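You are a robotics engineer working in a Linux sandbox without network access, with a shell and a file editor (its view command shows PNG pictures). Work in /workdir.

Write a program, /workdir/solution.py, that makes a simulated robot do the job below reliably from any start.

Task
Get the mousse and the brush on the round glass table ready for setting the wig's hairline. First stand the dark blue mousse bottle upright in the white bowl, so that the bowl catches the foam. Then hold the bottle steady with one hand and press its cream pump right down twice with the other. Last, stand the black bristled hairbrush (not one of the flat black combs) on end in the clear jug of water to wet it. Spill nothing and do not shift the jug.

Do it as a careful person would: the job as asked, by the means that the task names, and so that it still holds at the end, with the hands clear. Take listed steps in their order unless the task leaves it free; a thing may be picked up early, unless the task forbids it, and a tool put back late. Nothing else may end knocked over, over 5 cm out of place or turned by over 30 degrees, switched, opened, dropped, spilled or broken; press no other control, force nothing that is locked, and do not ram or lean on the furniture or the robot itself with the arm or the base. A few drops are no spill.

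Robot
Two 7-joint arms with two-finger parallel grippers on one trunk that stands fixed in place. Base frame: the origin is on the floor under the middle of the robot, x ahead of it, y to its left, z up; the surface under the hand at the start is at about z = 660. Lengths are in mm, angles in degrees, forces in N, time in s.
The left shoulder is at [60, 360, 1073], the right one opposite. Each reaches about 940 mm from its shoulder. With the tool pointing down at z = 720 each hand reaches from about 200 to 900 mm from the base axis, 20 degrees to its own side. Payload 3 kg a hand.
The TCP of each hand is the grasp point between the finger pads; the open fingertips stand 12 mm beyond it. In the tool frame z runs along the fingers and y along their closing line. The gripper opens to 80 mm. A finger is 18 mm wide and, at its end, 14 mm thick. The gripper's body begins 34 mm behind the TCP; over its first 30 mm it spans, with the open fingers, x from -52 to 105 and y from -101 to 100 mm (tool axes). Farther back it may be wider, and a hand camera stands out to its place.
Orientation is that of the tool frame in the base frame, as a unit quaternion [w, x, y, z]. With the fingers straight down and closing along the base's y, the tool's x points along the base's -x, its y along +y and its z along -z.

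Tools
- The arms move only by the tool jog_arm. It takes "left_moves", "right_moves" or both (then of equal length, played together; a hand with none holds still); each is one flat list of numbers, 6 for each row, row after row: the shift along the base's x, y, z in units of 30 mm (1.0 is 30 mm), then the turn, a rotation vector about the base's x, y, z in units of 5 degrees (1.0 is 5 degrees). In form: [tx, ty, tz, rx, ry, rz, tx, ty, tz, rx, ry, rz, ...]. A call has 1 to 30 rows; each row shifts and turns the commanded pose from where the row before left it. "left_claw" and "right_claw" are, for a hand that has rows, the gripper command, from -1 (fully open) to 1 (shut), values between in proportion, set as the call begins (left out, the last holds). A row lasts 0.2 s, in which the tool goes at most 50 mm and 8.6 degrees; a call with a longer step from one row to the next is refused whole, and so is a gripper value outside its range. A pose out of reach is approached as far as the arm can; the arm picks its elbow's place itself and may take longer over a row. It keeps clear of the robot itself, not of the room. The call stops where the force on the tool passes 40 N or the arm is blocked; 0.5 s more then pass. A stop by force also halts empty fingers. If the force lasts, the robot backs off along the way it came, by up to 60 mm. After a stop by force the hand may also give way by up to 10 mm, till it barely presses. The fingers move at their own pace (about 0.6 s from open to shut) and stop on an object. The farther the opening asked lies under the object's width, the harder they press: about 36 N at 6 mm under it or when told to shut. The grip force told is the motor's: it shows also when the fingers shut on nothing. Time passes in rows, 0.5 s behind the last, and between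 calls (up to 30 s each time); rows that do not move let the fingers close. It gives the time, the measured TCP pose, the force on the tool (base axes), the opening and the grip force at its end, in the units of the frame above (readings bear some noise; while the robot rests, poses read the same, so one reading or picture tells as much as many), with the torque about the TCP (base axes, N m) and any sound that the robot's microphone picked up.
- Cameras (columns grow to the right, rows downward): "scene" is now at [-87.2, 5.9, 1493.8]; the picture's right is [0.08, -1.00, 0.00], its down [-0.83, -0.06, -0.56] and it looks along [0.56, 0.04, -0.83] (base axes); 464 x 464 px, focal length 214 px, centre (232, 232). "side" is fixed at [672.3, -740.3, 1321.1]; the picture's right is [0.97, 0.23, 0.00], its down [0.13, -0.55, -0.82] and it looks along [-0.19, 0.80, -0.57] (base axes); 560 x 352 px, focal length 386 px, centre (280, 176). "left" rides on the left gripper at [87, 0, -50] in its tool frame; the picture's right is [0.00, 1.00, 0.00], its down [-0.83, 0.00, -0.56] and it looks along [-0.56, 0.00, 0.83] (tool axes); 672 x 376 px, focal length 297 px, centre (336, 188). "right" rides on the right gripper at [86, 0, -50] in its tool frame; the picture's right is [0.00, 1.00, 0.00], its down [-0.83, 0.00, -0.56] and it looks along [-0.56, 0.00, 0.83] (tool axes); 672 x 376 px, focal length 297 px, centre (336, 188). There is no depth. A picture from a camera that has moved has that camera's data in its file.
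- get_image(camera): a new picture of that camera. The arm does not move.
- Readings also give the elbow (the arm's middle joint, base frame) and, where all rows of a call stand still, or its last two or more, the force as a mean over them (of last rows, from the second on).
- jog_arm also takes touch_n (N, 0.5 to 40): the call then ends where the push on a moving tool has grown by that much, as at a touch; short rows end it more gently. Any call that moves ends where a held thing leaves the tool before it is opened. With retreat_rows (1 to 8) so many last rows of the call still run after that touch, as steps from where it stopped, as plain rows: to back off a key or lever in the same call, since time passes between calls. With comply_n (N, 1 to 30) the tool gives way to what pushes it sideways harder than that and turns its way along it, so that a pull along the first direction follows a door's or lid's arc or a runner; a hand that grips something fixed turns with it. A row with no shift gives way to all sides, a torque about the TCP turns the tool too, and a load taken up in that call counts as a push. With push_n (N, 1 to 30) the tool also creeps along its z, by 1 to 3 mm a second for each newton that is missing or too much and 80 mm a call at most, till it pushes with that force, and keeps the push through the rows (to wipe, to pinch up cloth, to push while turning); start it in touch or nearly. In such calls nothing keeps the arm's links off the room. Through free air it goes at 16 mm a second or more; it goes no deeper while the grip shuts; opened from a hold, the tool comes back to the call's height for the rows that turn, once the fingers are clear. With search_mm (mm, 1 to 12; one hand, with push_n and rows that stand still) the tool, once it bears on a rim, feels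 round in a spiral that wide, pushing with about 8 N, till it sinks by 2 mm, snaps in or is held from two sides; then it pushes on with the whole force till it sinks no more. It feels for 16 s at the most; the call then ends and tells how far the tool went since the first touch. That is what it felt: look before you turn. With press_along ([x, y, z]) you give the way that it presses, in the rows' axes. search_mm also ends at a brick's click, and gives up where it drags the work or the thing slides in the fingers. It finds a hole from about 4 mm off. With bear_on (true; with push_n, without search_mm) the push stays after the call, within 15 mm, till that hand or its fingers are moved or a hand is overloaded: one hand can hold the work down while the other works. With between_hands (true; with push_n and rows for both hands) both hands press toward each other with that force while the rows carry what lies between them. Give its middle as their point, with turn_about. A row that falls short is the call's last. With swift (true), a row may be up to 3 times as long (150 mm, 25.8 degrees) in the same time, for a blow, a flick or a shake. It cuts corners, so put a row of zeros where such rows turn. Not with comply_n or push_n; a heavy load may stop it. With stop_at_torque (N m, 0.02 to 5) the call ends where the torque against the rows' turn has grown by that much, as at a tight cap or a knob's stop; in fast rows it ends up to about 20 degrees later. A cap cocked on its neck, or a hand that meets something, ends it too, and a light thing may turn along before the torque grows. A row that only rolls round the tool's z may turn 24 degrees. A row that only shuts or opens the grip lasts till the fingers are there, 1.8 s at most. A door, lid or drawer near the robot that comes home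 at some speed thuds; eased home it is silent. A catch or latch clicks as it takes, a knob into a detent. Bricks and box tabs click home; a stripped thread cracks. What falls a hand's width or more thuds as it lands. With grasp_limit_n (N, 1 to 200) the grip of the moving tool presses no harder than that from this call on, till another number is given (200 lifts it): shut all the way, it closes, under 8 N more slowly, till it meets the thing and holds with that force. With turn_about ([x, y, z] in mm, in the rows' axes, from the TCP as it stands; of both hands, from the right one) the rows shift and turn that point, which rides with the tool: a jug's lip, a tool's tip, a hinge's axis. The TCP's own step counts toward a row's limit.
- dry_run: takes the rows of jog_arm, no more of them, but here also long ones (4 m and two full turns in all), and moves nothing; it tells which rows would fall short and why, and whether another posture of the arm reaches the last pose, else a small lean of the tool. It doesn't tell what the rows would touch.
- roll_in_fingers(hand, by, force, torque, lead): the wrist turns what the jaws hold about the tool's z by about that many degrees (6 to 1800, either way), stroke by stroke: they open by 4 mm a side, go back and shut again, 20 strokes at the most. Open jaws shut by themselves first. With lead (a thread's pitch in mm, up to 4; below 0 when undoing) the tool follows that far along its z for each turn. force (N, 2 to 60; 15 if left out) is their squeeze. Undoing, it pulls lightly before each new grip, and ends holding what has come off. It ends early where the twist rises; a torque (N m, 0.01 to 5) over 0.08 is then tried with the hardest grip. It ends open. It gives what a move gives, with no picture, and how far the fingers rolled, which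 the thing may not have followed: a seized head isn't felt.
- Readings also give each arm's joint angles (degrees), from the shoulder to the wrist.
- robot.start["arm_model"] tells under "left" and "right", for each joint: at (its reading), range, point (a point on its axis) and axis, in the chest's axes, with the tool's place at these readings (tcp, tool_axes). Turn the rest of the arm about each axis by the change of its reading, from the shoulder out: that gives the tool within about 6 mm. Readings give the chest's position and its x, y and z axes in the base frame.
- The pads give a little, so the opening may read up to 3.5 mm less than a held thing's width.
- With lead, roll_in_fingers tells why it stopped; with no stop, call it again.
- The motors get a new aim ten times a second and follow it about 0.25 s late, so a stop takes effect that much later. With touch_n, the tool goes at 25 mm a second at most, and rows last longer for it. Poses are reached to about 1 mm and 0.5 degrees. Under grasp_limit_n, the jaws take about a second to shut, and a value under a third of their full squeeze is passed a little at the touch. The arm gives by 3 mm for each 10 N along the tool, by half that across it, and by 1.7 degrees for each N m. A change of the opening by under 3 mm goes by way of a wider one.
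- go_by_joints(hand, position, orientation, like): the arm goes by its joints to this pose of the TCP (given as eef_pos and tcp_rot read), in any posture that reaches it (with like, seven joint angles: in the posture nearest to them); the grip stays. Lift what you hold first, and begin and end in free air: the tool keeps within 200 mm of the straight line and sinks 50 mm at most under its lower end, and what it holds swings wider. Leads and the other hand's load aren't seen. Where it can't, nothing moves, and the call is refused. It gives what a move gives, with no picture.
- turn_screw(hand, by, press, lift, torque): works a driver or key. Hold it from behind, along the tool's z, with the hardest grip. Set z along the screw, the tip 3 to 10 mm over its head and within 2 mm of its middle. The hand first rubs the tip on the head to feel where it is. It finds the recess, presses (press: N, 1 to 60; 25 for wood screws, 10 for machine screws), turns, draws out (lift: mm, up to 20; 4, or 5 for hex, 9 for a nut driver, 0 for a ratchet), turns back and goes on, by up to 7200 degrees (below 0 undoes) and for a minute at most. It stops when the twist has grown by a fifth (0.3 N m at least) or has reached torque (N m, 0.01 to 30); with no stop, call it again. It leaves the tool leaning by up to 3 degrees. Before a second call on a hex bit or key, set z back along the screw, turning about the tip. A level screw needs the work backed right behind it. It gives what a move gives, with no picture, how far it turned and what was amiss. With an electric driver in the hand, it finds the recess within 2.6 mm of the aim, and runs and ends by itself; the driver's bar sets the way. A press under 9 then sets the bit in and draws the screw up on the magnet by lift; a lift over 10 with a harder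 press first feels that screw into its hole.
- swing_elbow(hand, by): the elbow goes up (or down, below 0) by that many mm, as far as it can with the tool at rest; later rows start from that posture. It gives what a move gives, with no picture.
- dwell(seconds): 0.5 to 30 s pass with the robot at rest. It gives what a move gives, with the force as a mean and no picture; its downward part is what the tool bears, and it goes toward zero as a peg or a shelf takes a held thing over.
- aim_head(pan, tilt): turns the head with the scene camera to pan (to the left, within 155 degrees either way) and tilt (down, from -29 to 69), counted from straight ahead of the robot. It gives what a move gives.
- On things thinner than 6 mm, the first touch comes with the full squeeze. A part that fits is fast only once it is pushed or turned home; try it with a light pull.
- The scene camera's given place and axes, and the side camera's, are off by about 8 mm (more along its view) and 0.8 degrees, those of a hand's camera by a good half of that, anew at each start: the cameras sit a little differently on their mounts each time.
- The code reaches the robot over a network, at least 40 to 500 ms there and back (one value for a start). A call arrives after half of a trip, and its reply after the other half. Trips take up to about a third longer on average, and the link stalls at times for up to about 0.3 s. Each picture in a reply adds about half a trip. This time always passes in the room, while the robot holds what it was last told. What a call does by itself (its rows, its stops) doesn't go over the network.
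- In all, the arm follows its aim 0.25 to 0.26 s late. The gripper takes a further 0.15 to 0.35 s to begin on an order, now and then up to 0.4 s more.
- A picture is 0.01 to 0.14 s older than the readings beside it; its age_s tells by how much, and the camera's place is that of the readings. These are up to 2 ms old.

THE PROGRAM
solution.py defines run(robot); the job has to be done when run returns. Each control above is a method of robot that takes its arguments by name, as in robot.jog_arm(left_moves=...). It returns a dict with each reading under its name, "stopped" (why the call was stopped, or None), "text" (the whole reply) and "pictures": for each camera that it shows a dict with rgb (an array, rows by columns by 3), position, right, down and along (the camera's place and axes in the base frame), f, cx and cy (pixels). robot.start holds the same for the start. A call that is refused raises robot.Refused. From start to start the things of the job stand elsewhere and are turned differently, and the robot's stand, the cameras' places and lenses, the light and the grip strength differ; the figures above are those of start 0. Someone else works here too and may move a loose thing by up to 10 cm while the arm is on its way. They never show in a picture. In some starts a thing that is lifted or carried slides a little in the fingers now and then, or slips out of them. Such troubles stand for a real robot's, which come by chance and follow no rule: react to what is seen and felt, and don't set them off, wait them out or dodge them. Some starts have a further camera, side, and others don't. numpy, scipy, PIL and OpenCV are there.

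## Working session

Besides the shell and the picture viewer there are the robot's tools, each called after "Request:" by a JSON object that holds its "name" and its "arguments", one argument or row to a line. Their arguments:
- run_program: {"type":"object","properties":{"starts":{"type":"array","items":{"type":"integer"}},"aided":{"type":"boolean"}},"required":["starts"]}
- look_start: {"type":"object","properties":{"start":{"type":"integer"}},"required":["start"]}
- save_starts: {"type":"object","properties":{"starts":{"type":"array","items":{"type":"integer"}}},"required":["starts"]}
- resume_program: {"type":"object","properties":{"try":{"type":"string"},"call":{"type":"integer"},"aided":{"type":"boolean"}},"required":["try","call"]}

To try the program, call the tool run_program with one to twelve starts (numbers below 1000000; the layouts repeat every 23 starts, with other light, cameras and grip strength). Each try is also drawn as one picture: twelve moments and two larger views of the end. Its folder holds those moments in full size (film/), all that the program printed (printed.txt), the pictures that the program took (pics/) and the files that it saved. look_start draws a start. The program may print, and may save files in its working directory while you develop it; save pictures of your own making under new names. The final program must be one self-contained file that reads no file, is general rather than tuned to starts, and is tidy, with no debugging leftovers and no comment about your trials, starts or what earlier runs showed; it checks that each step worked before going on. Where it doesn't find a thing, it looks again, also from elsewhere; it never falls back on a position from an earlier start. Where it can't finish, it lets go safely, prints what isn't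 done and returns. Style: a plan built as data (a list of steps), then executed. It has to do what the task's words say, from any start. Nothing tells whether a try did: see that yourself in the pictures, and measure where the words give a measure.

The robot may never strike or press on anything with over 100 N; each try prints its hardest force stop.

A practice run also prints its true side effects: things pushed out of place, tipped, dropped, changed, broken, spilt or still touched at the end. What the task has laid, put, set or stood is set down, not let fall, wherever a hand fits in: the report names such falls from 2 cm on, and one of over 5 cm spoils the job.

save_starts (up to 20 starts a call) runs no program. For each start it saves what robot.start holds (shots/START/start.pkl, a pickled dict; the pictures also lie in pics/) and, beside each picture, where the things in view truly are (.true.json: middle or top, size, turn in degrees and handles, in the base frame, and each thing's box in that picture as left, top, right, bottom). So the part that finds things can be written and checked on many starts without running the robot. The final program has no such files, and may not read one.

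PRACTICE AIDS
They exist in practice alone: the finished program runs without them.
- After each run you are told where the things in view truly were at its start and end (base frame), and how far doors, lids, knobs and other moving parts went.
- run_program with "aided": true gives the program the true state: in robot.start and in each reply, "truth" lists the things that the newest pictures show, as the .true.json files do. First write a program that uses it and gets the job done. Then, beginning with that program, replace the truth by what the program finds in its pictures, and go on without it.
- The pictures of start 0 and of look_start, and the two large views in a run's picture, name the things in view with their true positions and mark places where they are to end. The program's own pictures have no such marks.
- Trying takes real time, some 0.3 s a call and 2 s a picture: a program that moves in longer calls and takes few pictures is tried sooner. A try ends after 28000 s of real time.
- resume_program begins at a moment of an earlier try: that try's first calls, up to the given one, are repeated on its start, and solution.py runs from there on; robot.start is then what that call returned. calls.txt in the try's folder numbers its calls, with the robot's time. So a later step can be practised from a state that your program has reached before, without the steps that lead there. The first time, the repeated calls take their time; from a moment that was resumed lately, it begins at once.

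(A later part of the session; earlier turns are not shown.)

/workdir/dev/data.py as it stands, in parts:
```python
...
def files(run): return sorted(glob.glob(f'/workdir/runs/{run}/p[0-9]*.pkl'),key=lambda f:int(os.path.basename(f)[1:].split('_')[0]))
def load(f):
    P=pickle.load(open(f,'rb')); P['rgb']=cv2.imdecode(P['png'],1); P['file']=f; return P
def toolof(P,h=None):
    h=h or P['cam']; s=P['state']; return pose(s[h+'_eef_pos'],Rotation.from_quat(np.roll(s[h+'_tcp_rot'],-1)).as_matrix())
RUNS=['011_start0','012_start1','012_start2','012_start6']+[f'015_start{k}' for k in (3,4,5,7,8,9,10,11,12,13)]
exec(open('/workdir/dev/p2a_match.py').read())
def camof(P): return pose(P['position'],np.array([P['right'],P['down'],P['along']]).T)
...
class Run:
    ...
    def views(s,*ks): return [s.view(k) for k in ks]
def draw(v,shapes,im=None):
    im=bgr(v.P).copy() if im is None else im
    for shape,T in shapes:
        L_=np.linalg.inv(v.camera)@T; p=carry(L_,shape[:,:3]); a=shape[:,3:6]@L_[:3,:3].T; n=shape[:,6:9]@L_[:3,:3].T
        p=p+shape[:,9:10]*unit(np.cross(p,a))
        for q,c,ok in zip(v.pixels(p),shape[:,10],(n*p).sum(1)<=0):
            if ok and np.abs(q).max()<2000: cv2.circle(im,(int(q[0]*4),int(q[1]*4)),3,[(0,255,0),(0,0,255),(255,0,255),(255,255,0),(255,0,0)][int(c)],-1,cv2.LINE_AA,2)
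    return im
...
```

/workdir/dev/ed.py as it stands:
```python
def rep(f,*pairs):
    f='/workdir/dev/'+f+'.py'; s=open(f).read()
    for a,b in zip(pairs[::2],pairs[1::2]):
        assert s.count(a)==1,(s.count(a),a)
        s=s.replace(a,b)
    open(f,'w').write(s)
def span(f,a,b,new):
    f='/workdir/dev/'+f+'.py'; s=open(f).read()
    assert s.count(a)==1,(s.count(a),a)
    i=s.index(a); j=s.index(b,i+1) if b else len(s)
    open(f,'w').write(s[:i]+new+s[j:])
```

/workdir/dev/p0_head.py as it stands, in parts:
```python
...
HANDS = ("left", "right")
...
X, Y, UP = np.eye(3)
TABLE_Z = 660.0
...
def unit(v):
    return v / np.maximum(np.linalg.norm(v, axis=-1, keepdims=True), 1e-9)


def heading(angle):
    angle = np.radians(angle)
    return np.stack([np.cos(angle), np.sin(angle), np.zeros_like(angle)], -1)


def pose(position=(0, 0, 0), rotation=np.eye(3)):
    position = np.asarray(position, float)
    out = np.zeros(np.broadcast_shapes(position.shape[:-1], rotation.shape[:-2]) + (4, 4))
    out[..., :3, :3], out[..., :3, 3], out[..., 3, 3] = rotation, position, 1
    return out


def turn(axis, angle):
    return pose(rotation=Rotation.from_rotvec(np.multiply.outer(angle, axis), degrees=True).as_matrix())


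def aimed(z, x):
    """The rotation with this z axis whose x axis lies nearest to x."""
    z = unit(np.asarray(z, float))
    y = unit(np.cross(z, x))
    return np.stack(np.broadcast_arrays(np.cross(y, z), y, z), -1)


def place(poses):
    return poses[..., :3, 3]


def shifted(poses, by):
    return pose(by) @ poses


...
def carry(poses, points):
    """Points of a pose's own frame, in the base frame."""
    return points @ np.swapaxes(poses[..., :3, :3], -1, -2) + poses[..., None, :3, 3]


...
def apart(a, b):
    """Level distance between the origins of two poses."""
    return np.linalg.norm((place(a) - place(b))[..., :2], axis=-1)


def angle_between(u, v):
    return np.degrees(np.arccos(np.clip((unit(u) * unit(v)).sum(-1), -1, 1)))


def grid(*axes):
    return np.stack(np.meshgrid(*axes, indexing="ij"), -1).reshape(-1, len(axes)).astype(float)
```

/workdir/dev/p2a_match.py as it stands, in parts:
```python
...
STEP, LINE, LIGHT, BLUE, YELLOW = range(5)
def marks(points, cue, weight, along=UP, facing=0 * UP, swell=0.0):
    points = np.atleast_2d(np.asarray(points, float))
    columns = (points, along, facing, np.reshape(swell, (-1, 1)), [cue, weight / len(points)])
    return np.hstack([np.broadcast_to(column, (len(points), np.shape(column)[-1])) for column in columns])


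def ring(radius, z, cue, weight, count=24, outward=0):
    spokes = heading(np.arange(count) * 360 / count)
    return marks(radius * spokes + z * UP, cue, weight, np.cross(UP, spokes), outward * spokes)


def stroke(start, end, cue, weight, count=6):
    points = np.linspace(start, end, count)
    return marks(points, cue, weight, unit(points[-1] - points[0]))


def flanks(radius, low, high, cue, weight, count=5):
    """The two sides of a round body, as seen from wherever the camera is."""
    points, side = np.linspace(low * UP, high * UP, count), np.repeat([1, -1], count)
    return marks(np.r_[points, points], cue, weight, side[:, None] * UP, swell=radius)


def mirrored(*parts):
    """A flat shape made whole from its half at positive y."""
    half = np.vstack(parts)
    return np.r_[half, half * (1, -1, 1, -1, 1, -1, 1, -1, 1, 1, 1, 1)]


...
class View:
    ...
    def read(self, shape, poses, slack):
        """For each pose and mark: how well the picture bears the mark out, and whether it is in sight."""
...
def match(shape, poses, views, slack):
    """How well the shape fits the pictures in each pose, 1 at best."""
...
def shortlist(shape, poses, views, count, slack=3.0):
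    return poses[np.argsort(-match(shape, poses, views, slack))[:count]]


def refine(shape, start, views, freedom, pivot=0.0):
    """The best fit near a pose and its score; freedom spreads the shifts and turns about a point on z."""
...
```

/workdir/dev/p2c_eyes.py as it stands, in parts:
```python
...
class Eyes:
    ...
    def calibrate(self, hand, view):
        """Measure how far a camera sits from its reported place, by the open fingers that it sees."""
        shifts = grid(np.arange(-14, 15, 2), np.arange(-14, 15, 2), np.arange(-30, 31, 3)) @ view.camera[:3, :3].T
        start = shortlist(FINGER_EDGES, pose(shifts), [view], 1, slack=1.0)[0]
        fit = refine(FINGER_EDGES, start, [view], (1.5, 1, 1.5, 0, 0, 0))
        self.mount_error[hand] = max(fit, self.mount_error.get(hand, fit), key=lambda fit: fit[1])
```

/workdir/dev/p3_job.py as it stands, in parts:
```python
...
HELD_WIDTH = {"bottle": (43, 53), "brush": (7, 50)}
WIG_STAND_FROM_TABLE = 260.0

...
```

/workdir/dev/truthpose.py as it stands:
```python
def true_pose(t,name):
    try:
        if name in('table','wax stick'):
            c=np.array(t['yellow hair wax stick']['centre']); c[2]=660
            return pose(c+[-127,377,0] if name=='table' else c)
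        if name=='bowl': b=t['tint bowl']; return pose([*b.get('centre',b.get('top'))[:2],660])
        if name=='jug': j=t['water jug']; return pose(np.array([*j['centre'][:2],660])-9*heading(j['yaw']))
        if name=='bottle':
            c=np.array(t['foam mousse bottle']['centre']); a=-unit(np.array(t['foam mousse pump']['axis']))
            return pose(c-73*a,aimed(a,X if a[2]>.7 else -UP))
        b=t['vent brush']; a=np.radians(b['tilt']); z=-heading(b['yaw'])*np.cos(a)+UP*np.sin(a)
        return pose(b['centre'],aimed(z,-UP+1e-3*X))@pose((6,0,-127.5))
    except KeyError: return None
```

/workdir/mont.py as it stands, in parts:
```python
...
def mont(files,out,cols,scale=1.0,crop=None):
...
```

View /workdir/v/m.png

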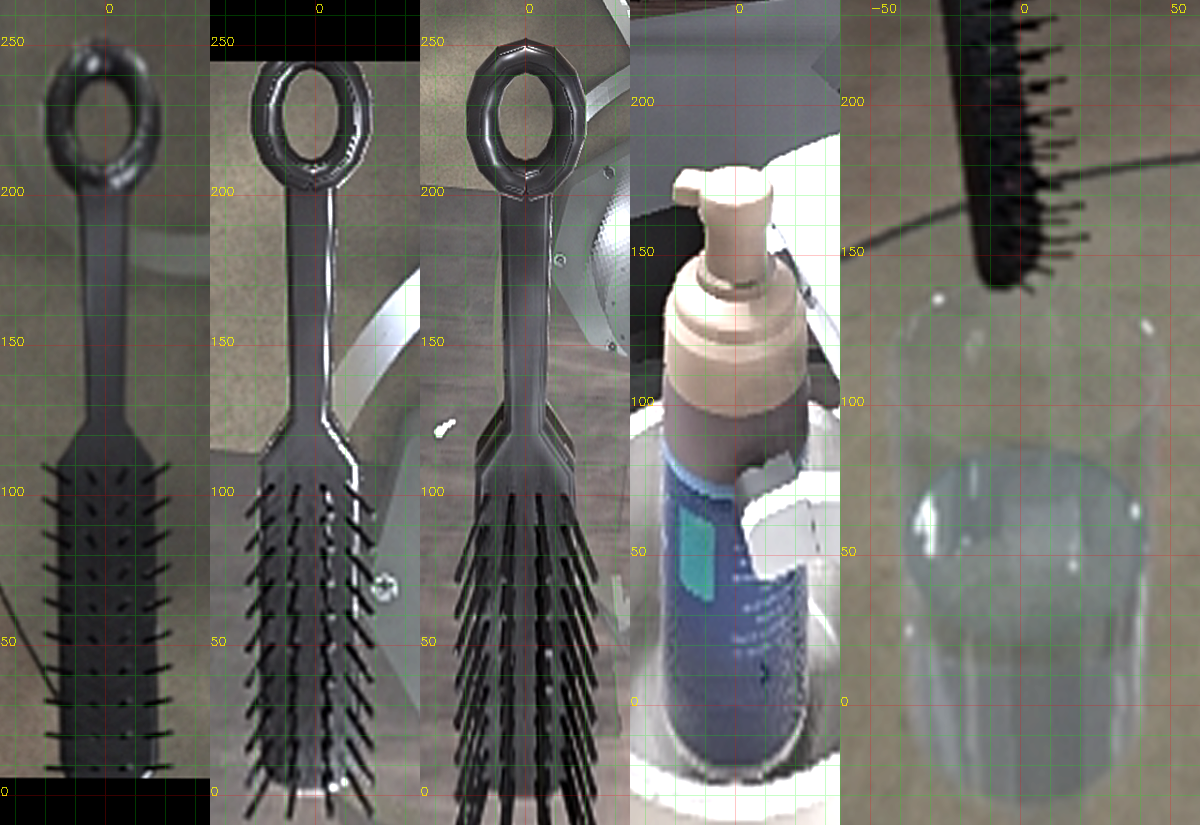

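View /workdir/v/m2.png

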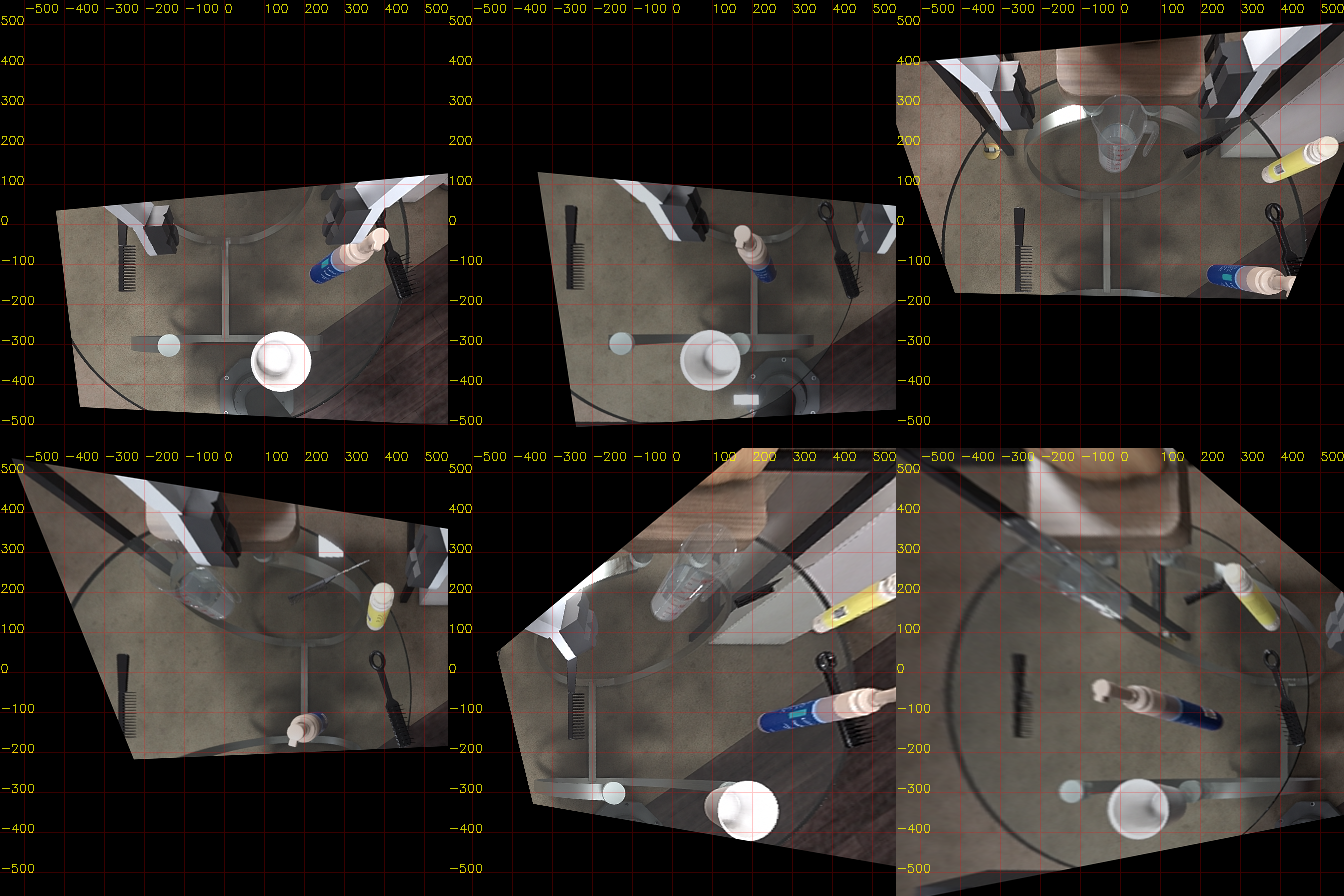

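```bash
cd /workdir/dev && sed -i 's/\[-127,377,0\]/[-187,377,0]/' truthpose.py && python3 - <<'E'
from ed import *
span('p2a_match','def flanks(','def mirrored','''def tube(points, radii, cue, weight):
    """The two sides of a round body along these points, as seen from wherever the camera is."""
    along = unit(np.gradient(points, axis=0))
    return np.vstack([marks(points, cue, weight / 2, side * along, swell=radii) for side in (1, -1)])


def spine(low, high, count=5):
    return np.linspace(low * UP, high * UP, count)


''')
rep('p3_job','WIG_STAND_FROM_TABLE = 260.0','WIG_STAND_FROM_TABLE = 320.0')
E
cat > p2b_shapes.py <<'E'
# ---------------------------------------------------------------- finding the things

TABLE_RADIUS = 450.0
HANGER = heading(np.arange(0, 360, 24))[:, [2, 0, 1]] * (0, 14.5, 21) + 227 * UP
JUG_WALL = np.linspace(40.5, 46, 6)
SHAPES = {name: np.vstack(parts) for name, parts in {
    "table": [ring(TABLE_RADIUS, -4, LINE, 1, 90)],
    "wax stick": [marks(spine(25, 70), YELLOW, 2), tube(spine(10, 95), 23, STEP, 1)],
    "bowl": [ring(65, 56, STEP, 2), ring(58, 52, LIGHT, 1, 12)],
    "jug": [ring(47, 113, LINE, 1), ring(41, 53, LINE, 1), ring(40, 1, STEP, 1.5, outward=1),
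            tube(spine(5, 95, 6), JUG_WALL, STEP, 1), tube(spine(5, 95, 6), JUG_WALL, LINE, 0.5)],
    "bottle": [marks(spine(20, 75), BLUE, 2), marks(spine(128, 168), LIGHT, 1),
               tube(spine(8, 112, 8), 24.5, LINE, 2), tube(spine(120, 134, 3), 23.5, STEP, 0.7),
               tube(spine(153, 170, 3), 11.5, STEP, 0.7), ring(12, 173, STEP, 1.5, outward=-1),
               ring(24, 118, STEP, 1, outward=1), ring(24.5, 93, STEP, 1, outward=1),
               ring(24.5, 5, LINE, 1, outward=1)],
    "brush": [marks(spine(8, 195, 10), LIGHT, -1), marks(grid((0,), (-11, 11), (10, 40, 70, 100)), LIGHT, -0.5),
              tube(spine(128, 196, 6), np.linspace(6.5, 8, 6), STEP, -1.5), tube(HANGER, 5.3, STEP, -3),
              mirrored(stroke((0, 16.5, 8), (0, 16.5, 106), LINE, 0.5), stroke((0, 9, 1), (0, 3, 0), LINE, 0.15, 2))],
}.items()}


E
cat > /tmp/c4.py <<'E'
exec(open('/workdir/dev/data.py').read())
for r in RUNS:
    R=Run(r); vs=R.views(*range(6)); o=r[4:]; t=time.time()
    for n in ('table','wax stick','bowl','jug','bottle'):
        T=true_pose(vs[-1].truth,n)
        g=pose(grid(np.arange(200,900,7),np.arange(-350,550,7),(660,)))
        s=match(SHAPES[n],g,vs,3.0); near=apart(g,T)<25
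        A,a=refine(SHAPES[n],g[near][s[near].argmax()],vs,(4,4,0,0,0,0)); B,b=refine(SHAPES[n],g[~near][s[~near].argmax()],vs,(4,4,0,0,0,0))
        o+=f' |{n[:3]} {(place(A)-place(T))[:2]} {s[near].max():.2f}/{s[~near].max():.2f} {a:.2f}/{b:.2f}'
    T=true_pose(vs[-1].truth,'brush'); A,a=refine(SHAPES['brush'],T,vs,(3,3,3,1.5,1.5,0),128)
    print(o,f'|br {place(np.linalg.inv(T)@A)} {a:.2f}',round(time.time()-t),flush=True)
E
cd ..; OMP_NUM_THREADS=1 python3 /tmp/c4.py
```

```text
start0 |tab [ -0.2 -15.6] 0.46/0.31 0.41/0.41 |wax [-23.7   7.6] 0.70/0.55 0.71/0.71 |bow [-2.2  0.3] 0.83/0.28 0.85/0.26 |jug [-3.5  0.7] 0.51/0.21 0.49/0.16 |bot [-3.5  3. ] 0.57/0.33 0.53/0.27 |br [ 6.8  1.2 -3.5] 0.49 6
start1 |tab [  6.5 -20. ] 0.50/0.47 0.42/0.42 |wax [-17.5   1.7] 0.73/0.48 0.77/0.77 |bow [ 3.7 -4.3] 0.66/0.31 0.60/0.30 |jug [ 2.3 -0.9] 0.39/0.20 0.41/0.16 |bot [ 3.  -1.1] 0.51/0.26 0.46/0.22 |br [5.4 1.  3.2] 0.68 6
start2 |tab [  6.5 -13.6] 0.52/0.42 0.42/0.42 |wax [-20.7   7.8] 0.62/0.44 0.67/0.67 |bow [1.8 1.3] 0.81/0.29 0.79/0.28 |jug [ 0.5 -1.8] 0.30/0.21 0.31/0.20 |bot [-0.2 -0.8] 0.57/0.32 0.52/0.46 |br [3.1 0.9 0.9] 0.60 6
start6 |tab [  1.9 -17.1] 0.49/0.37 0.41/0.38 |wax [-20.5   6.2] 0.66/0.40 0.71/0.71 |bow [ 1.2 -3.2] 0.72/0.30 0.73/0.27 |jug [-0.   1.3] 0.41/0.20 0.36/0.17 |bot [0.4 2.4] 0.61/0.29 0.53/0.53 |br [ 4.8 -1.2 -1.1] 0.62 6
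start3 |tab [  3.9 -14.6] 0.48/0.31 0.41/0.41 |wax [-24.9   0.9] 0.67/0.57 0.68/0.68 |bow [-1.1  0.3] 0.79/0.26 0.81/0.24 |jug [-0.9 -4.3] 0.34/0.23 0.32/0.17 |bot [-2.4 -0.8] 0.50/0.33 0.50/0.29 |br [-2.   4.7 -6.9] 0.66 6
start4 |tab [ -2.6 -18.2] 0.49/0.30 0.43/0.43 |wax [-24.4   3. ] 0.74/0.70 0.75/0.75 |bow [-4.3 -1.2] 0.83/0.34 0.81/0.81 |jug [-3.2 -3.2] 0.37/0.23 0.30/0.19 |bot [-6.2  0.5] 0.54/0.29 0.52/0.52 |br [-4.1 -3.1 -4.1] 0.60 6
start5 |tab [ -0.4 -13.7] 0.46/0.33 0.42/0.42 |wax [-25.3   6.6] 0.69/0.55 0.70/0.70 |bow [-3.8  1.8] 0.93/0.28 0.89/0.89 |jug [-5.  -0.1] 0.42/0.23 0.40/0.18 |bot [-3.1  2.7] 0.63/0.25 0.59/0.59 |br [-0.7 -0.4 -6.7] 0.53 7
start7 |tab [  7. -15.] 0.48/0.34 0.40/0.40 |wax [-15.4   9.6] 0.69/0.50 0.71/0.71 |bow [ 0.7 -1.5] 0.84/0.29 0.89/0.25 |jug [1.7 0.6] 0.48/0.27 0.43/0.21 |bot [ 0.1 -0.5] 0.54/0.30 0.53/0.24 |br [ 2.6 -0.   4.4] 0.57 6
start8 |tab [ -0.4 -20.2] 0.52/0.34 0.43/0.43 |wax [-13.6  -9.1] 0.67/0.64 0.71/0.68 |bow [-1.4 -0.5] 0.86/0.31 0.79/0.79 |jug [-1.3 -2.3] 0.45/0.21 0.43/0.16 |bot [-2.6 -1.7] 0.59/0.24 0.58/0.58 |br [-4.  -1.1  1.1] 0.55 6
start9 |tab [  4.5 -15.9] 0.49/0.31 0.45/0.45 |wax [-22.5   5.2] 0.66/0.65 0.74/0.74 |bow [-0.6  0.6] 0.88/0.29 0.84/0.26 |jug [-1.5  0.3] 0.43/0.27 0.44/0.21 |bot [-0.3 -0.2] 0.56/0.26 0.54/0.53 |br [ 3.9  1.  -1.4] 0.63 6
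start10 |tab [  4.1 -16.5] 0.45/0.35 0.41/0.41 |wax [-19.9   6.6] 0.62/0.44 0.67/0.67 |bow [-1.  -3.4] 0.66/0.26 0.60/0.26 |jug [-0.2  2.5] 0.35/0.20 0.35/0.18 |bot [-0.2  3.3] 0.58/0.28 0.50/0.49 |br [5.1 0.5 2.2] 0.48 6
start11 |tab [  5.  -18.7] 0.49/0.34 0.43/0.43 |wax [-20.9  -0.8] 0.67/0.55 0.68/0.68 |bow [0.8 2. ] 0.80/0.33 0.77/0.30 |jug [ 0.4 -0.6] 0.43/0.21 0.38/0.16 |bot [ 0.3 -1.1] 0.59/0.24 0.56/0.56 |br [-0.9  0.6  0.2] 0.63 6
start12 |tab [ 11.2 -16.8] 0.43/0.38 0.39/0.39 |wax [-18.4   8.8] 0.62/0.41 0.66/0.66 |bow [2.5 0.9] 0.75/0.39 0.71/0.64 |jug [1.7 0.3] 0.34/0.23 0.30/0.17 |bot [ 1.3 -1.2] 0.57/0.21 0.55/0.55 |br [2.2 2.2 2.5] 0.57 6
start13 |tab [  3.8 -13.8] 0.45/0.30 0.40/0.40 |wax [-22.2   5.3] 0.68/0.69 0.71/0.71 |bow [-0.6  1.5] 0.80/0.24 0.80/0.25 |jug [-0.4  1.1] 0.44/0.20 0.45/0.16 |bot [-1.1  1.1] 0.60/0.40 0.53/0.50 |br [ 6.   0.7 -2.4] 0.58 6
```

```bash
cd /workdir && cat > /tmp/c5.py <<'E'
exec(open('/workdir/dev/data.py').read())
acc=0
for r in RUNS[:8]:
    R=Run(r); vs=R.views(*range(6)); T=true_pose(vs[-1].truth,'table')
    g=grid(np.arange(-20,21,2),np.arange(-20,21,2),(0,)); rs=np.arange(440,480,2)
    acc=acc+np.array([match(ring(q,-4,LINE,1,90),shifted(T,g),vs,2.0) for q in rs])/8
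i,j=np.unravel_index(acc.argmax(),acc.shape); print(rs[i],g[j],acc.max())
for r in RUNS:
    o=r[4:]; last=''
    for f in files(r):
        if 'set_into' in f or f.endswith('stand_bottle.pkl'):
            P=pickle.load(open(f,'rb')); n='bottle' if 'bottle' in f else 'brush'
            for h in HANDS:
                if 5<P['state'][h+'_opening']<55:
                    G=np.linalg.inv(true_pose(P['truth'],n))@toolof(P,h)
                    s=np.array([G[:2,3]@unit(G[:2,2]),G[2,3],np.degrees(np.arcsin(-G[2,2]))])
                    if isinstance(last,str) or np.abs(s-last).max()>2: o+=f' {n[:2]}{s}'; last=s
    print(o)
E
OMP_NUM_THREADS=1 python3 /tmp/c5.py
```

```text
456 [  4. -12.   0.] 0.5069423660190355
start0 bo[ -3.1 103.3  11.9] br[ -9.2 183.5   6.2]
start1 bo[ -1.8 101.1  11.7] br[-29.1 183.2  -2.5]
start2 bo[ -3.  102.6  12.1] br[-28.5 182.5  -2.8]
start6 bo[ -0.9 102.9  12.2] br[-37.8 182.7  -6.9]
start3 bo[ -3.2 102.6  12.1] bo[ -1.7 107.1   9. ] br[-47.8 190.9   1.1]
start4 bo[ -1.1 101.7  12.2] br[ -9.4 185.4   6.3]
start5 bo[ -1.2 103.6  12. ] br[ -9.1 185.7   6.3]
start7 bo[ -1.6 103.7  11.7] br[ -9.4 184.4   5.8]
start8 bo[ -1.6 102.4  12.2]
start9 bo[ -2.5 101.8  12. ] br[ -9.  184.9   6. ]
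start10 bo[ -2.2 102.3  12. ] br[ -8.7 184.8   6.4] br[ -8.1 190.7   5.2]
start11 bo[ -0.4 103.9  12. ] br[ -8.9 188.1   7.1]
start12 bo[ -1.6 101.7  12.1] br[ -9.5 184.3   5.8]
start13 bo[ -1.2 103.3  12.2] bo[ -1.5 105.6   9.3] br[ -9.  188.8   8. ]
```

```bash
cd /workdir/dev && sed -i 's/\[-187,377,0\]/[-183,365,0]/' truthpose.py && python3 - <<'E'
from ed import *
rep('p2b_shapes','TABLE_RADIUS = 450.0','TABLE_RADIUS = 455.0',
'[marks(spine(25, 70), YELLOW, 2), tube(spine(10, 95), 23, STEP, 1)]','''[*(ring(23, z, YELLOW, 1, 8, outward=1) for z in (25, 45, 65)),
                  tube(spine(10, 95), 23, STEP, 1), ring(19, 104, STEP, 2, 12, outward=-1)]''',
'marks(spine(20, 75), BLUE, 2), marks(spine(128, 168), LIGHT, 1),','''*(ring(24, z, BLUE, 1.3, 8, outward=1) for z in (18, 48, 80)),
               ring(23, 128, LIGHT, 1, 8, outward=1), ring(6, 173, LIGHT, 0.5, 3),''',
'''}.items()}

''','''}.items()}
LEAST_MATCH = {"table": 0.2, "wax stick": 0.4, "bowl": 0.42, "jug": 0.22, "bottle": 0.36, "brush": 0.36}

# The bottle and the brush can stand, lie or lean. Each is sought by a patch of colour that lies
# PATCH_AT from its foot, first at its usual pitch and then at the others.
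PATCH_AT = 50.0
PATCHES = {"bottle": ring(10, 0, BLUE, 1, 6), "brush": np.r_[ring(9, 0, LIGHT, -1, 6), ring(36, 0, LIGHT, 1, 8)]}
HALF_THICKNESS = {"bottle": 24.5, "brush": 5.5}
USUAL_PITCH = {"bottle": 90, "brush": 0}
PITCHES = (-25, -12, 0, 12, 25, 40, 52, 60, 75, 90)


def lying(spots, angles, z, pitch=0.0):
    """Poses of a long thing that points along these headings, pitched up, with its x axis downward."""
    flat = pose(np.c_[spots, np.full(len(spots), z)], aimed(heading(angles), -UP))
    return flat @ turn(Y, -pitch)


def lean(thing):
    return angle_between(thing[..., :3, 2], UP)


def blocked(eyes, points, centres, radii):
    """For each eye and point, whether one of the balls lies between them."""
    rays = points - eyes[:, None]
    length = np.linalg.norm(rays, axis=2, keepdims=True)
    to_ball = centres - eyes[:, None]
    along = (rays / length) @ to_ball.transpose(0, 2, 1)
    miss = (to_ball ** 2).sum(2)[:, None] - along ** 2
    return ((miss < radii ** 2) & (along > 0) & (along < length)).any(2)


def disc(centre, radius, step=7.0):
    spots = grid(*[np.arange(-radius, radius, step)] * 2)
    return centre[:2] + spots[np.linalg.norm(spots, axis=1) < radius]


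def best_fit(fits):
    return max(fits, key=lambda fit: fit[1])


def fit_standing(name, spots, views):
    starts = shortlist(SHAPES[name], pose(np.c_[spots, np.full(len(spots), TABLE_Z)]), views, 1)
    return refine(SHAPES[name], starts[0], views, (4, 4, 0, 0, 0, 0))


def fit_rod(name, spots, views, pitch):
    z = TABLE_Z + np.abs(heading(pitch)) @ (HALF_THICKNESS[name], PATCH_AT if pitch > 0 else 2 * PATCH_AT, 0)
    patches = shortlist(PATCHES[name], pose(np.c_[spots, np.full(len(spots), z)]), views, 120)
    spots, angles = patches[:, :2, 3], np.arange(0, 360, 5 / max(np.cos(np.radians(pitch)), 0.01))
    poses = lying(np.repeat(spots, len(angles), 0), np.tile(angles, len(spots)), z, pitch) @ pose(-PATCH_AT * UP)
    starts = shortlist(SHAPES[name], shortlist(SHAPES[name][::3], poses, views, 400), views, 1)
    freedom = {90: (4, 4, 2, 0, 0, 0), 0: (0, 4, 5, 2, 0, 0)}.get(pitch, (5, 5, 5, 3, 3, 0))
    return refine(SHAPES[name], starts[0], views, freedom, 100)

''')
s=open('p2c_eyes.py').read()
s=s.replace('''max(fit, self.mount_error.get(hand, fit), key=lambda fit: fit[1])''','''best_fit([fit, self.mount_error.get(hand, fit)])''')
s+='''
    @staticmethod
    def fit(name, views, spots, before=None):
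        if name not in PATCHES:
            return fit_standing(name, spots, views)
        fit = fit_rod(name, spots, views, USUAL_PITCH[name])
        return fit
'''
open('p2c_eyes.py','w').write(s)
E
cat > /tmp/c6.py <<'E'
exec(open('/workdir/dev/data.py').read())
for r in RUNS[int(sys.argv[1])::2]:
    R=Run(r); k=0
    while k<len(R.F)-6:
        if 'survey' not in R.tags[k]: k+=1; continue
        vs=R.views(*range(k,k+6)); o=f'{r[9:]}:{k}'; t=time.time()
        for n in ('table','wax stick','bowl','jug','bottle','brush'):
            T=true_pose(vs[-1].truth,n)
            A,a=R.eyes.fit(n,vs,disc(np.array([560,0]),420,10) if n=='table' else disc(place(tab),TABLE_RADIUS+20))
            if n=='table': tab=A
            e=np.linalg.norm(carry(A,spine(0,180,2))-carry(T,spine(0,180,2)),axis=1).max()
            o+=f' |{n[:3]} {e:.0f} {a:.2f}'
        print(o,round(time.time()-t),flush=True); k+=6
E
cd ..; export OMP_NUM_THREADS=1; (python3 /tmp/c6.py 0 > /tmp/o0 & python3 /tmp/c6.py 1 > /tmp/o1; wait); cat /tmp/o0 /tmp/o1
```

```text
0:0 |tab 2 0.47 |wax 3 0.70 |bow 2 0.85 |jug 3 0.49 |bot 3 0.57 |bru 6 0.42 6
0:24 |tab 2 0.45 |wax 2 0.70 |bow 1 0.56 |jug 3 0.46 |bot 3 0.35 |bru 5 0.51 6
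2:0 |tab 2 0.48 |wax 1 0.73 |bow 2 0.79 |jug 2 0.31 |bot 3 0.59 |bru 5 0.48 5
2:24 |tab 7 0.50 |wax 2 0.74 |bow 2 0.59 |jug 2 0.33 |bot 5 0.39 |bru 4 0.50 5
2:34 |tab 3 0.50 |wax 1 0.74 |bow 3 0.60 |jug 1 0.31 |bot 4 0.37 |bru 2 0.63 5
3:0 |tab 5 0.55 |wax 3 0.62 |bow 1 0.81 |jug 5 0.32 |bot 2 0.53 |bru 9 0.61 5
3:24 |tab 5 0.54 |wax 4 0.62 |bow 0 0.65 |jug 4 0.32 |bot 4 0.34 |bru 9 0.66 6
3:34 |tab 6 0.55 |wax 3 0.61 |bow 1 0.66 |jug 4 0.33 |bot 4 0.33 |bru 8 0.62 6
3:44 |tab 5 0.54 |wax 3 0.62 |bow 0 0.63 |jug 3 0.32 |bot 9 0.35 |bru 5 0.64 6
3:54 |tab 6 0.56 |wax 3 0.63 |bow 1 0.63 |jug 4 0.32 |bot 8 0.34 |bru 299 0.37 5
3:64 |tab 5 0.55 |wax 3 0.62 |bow 1 0.63 |jug 4 0.32 |bot 9 0.34 |bru 413 0.37 6
5:0 |tab 6 0.51 |wax 4 0.68 |bow 4 0.89 |jug 5 0.40 |bot 4 0.60 |bru 8 0.51 6
5:24 |tab 6 0.54 |wax 4 0.68 |bow 3 0.72 |jug 5 0.43 |bot 3 0.42 |bru 7 0.58 5
5:34 |tab 7 0.57 |wax 4 0.68 |bow 3 0.73 |jug 5 0.44 |bot 3 0.41 |bru 5 0.55 5
8:0 |tab 5 0.53 |wax 2 0.54 |bow 1 0.79 |jug 3 0.43 |bot 3 0.52 |bru 5 0.52 5
10:0 |tab 1 0.41 |wax 3 0.61 |bow 4 0.60 |jug 3 0.35 |bot 6 0.60 |bru 1 0.42 5
10:24 |tab 1 0.38 |wax 2 0.62 |bow 598 0.40 |jug 2 0.34 |bot 7 0.38 |bru 6 0.45 5
10:34 |tab 1 0.42 |wax 5 0.62 |bow 600 0.40 |jug 2 0.35 |bot 7 0.39 |bru 3 0.48 5
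10:44 |tab 1 0.42 |wax 2 0.61 |bow 598 0.39 |jug 2 0.35 |bot 7 0.40 |bru 6 0.62 5
10:54 |tab 2 0.42 |wax 5 0.61 |bow 599 0.39 |jug 3 0.34 |bot 8 0.39 |bru 3 0.47 6
12:0 |tab 5 0.40 |wax 3 0.57 |bow 3 0.71 |jug 2 0.30 |bot 2 0.52 |bru 1 0.48 5
12:24 |tab 7 0.40 |wax 2 0.64 |bow 3 0.54 |jug 2 0.29 |bot 4 0.43 |bru 2 0.52 5
12:34 |tab 6 0.42 |wax 2 0.65 |bow 3 0.55 |jug 2 0.31 |bot 4 0.43 |bru 6 0.52 5
1:0 |tab 6 0.45 |wax 4 0.75 |bow 6 0.60 |jug 2 0.41 |bot 6 0.55 |bru 4 0.47 6
1:24 |tab 5 0.45 |wax 4 0.74 |bow 699 0.37 |jug 3 0.41 |bot 7 0.37 |bru 4 0.47 5
1:34 |tab 4 0.46 |wax 4 0.74 |bow 700 0.38 |jug 3 0.41 |bot 4 0.36 |bru 3 0.51 5
1:44 |tab 6 0.49 |wax 4 0.73 |bow 696 0.38 |jug 2 0.42 |bot 6 0.36 |bru 4 0.54 5
6:0 |tab 1 0.47 |wax 1 0.72 |bow 3 0.73 |jug 1 0.36 |bot 5 0.56 |bru 3 0.48 5
6:24 |tab 2 0.45 |wax 1 0.73 |bow 5 0.44 |jug 1 0.40 |bot 6 0.39 |bru 4 0.51 5
6:34 |tab 1 0.50 |wax 1 0.74 |bow 5 0.47 |jug 2 0.40 |bot 5 0.39 |bru 4 0.57 6
6:44 |tab 1 0.50 |wax 1 0.73 |bow 4 0.44 |jug 2 0.41 |bot 5 0.40 |bru 4 0.57 6
6:54 |tab 1 0.48 |wax 1 0.74 |bow 4 0.45 |jug 2 0.41 |bot 6 0.39 |bru 1 0.53 6
4:0 |tab 8 0.49 |wax 7 0.57 |bow 5 0.81 |jug 5 0.30 |bot 7 0.49 |bru 7 0.59 5
4:24 |tab 8 0.48 |wax 7 0.55 |bow 5 0.65 |jug 6 0.32 |bot 5 0.39 |bru 7 0.55 6
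4:34 |tab 7 0.49 |wax 7 0.56 |bow 5 0.66 |jug 6 0.32 |bot 5 0.39 |bru 7 0.59 6
4:44 |tab 5 0.49 |wax 7 0.57 |bow 4 0.66 |jug 7 0.32 |bot 5 0.38 |bru 8 0.49 6
7:0 |tab 2 0.57 |wax 3 0.63 |bow 2 0.89 |jug 2 0.43 |bot 1 0.54 |bru 3 0.55 5
7:24 |tab 2 0.57 |wax 3 0.62 |bow 3 0.73 |jug 2 0.46 |bot 4 0.37 |bru 4 0.63 6
7:34 |tab 3 0.56 |wax 3 0.63 |bow 3 0.73 |jug 2 0.46 |bot 5 0.35 |bru 3 0.55 5
7:44 |tab 3 0.57 |wax 3 0.61 |bow 3 0.72 |jug 2 0.46 |bot 4 0.36 |bru 3 0.62 5
9:0 |tab 2 0.50 |wax 1 0.71 |bow 1 0.84 |jug 1 0.44 |bot 5 0.60 |bru 3 0.44 5
9:24 |tab 3 0.51 |wax 0 0.71 |bow 1 0.59 |jug 1 0.47 |bot 2 0.37 |bru 3 0.45 5
9:34 |tab 1 0.53 |wax 1 0.70 |bow 0 0.58 |jug 2 0.44 |bot 2 0.38 |bru 5 0.50 5
11:0 |tab 5 0.51 |wax 1 0.58 |bow 2 0.77 |jug 1 0.38 |bot 2 0.51 |bru 2 0.59 5
11:24 |tab 5 0.50 |wax 2 0.58 |bow 2 0.57 |jug 1 0.37 |bot 5 0.36 |bru 2 0.56 5
11:34 |tab 5 0.55 |wax 2 0.58 |bow 2 0.60 |jug 1 0.37 |bot 5 0.37 |bru 2 0.66 5
13:0 |tab 3 0.55 |wax 2 0.72 |bow 2 0.80 |jug 1 0.45 |bot 6 0.58 |bru 692 0.39 6
13:24 |tab 4 0.56 |wax 3 0.72 |bow 1 0.62 |jug 2 0.45 |bot 2 0.39 |bru 4 0.47 6
13:34 |tab 4 0.57 |wax 3 0.73 |bow 1 0.62 |jug 2 0.46 |bot 9 0.38 |bru 5 0.44 5
13:44 |tab 3 0.57 |wax 3 0.74 |bow 1 0.60 |jug 2 0.47 |bot 3 0.40 |bru 5 0.54 5
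13:54 |tab 3 0.58 |wax 3 0.72 |bow 1 0.62 |jug 2 0.47 |bot 6 0.39 |bru 4 0.48 6
```

```bash
cd /workdir && cat > /tmp/c7.py <<'E'
exec(open('/workdir/dev/data.py').read())
ims=[]
for r,k,n in (('015_start10',24,'bowl'),('015_start13',0,'brush')):
    R=Run(r); vs=R.views(*range(k,k+6)); T=true_pose(vs[-1].truth,n)
    A,a=R.eyes.fit(n,vs,disc(place(true_pose(vs[-1].truth,'table')),TABLE_RADIUS+20)); print(place(A),A[:3,2],a,[match(SHAPES[n],np.array([T,A]),[v],2.).round(2).tolist() for v in vs])
    for v in vs:
        im=draw(v,[(SHAPES[n],A)]); im[...,1][v.clear<1999]//=2; ims.append(im)
mont(ims,'v/m.png',3,.75)
E
python3 /tmp/c7.py
```

```text
[933.1 313.8 660. ] [0. 0. 1.] 0.39733554963787954 [[0.52, 0.0], [0.26, 0.0], [0.0, 0.29], [0.0, 0.5], [0.24, 0.16], [0.19, 0.39]]
[ 575.8 -102.2  665.5] [ 0.8 -0.5  0. ] 0.4607909141965234 [[0.0, 0.0], [0.37, 0.39], [0.24, 0.16], [0.42, 0.5], [0.26, 0.24], [0.51, 0.53]]
```

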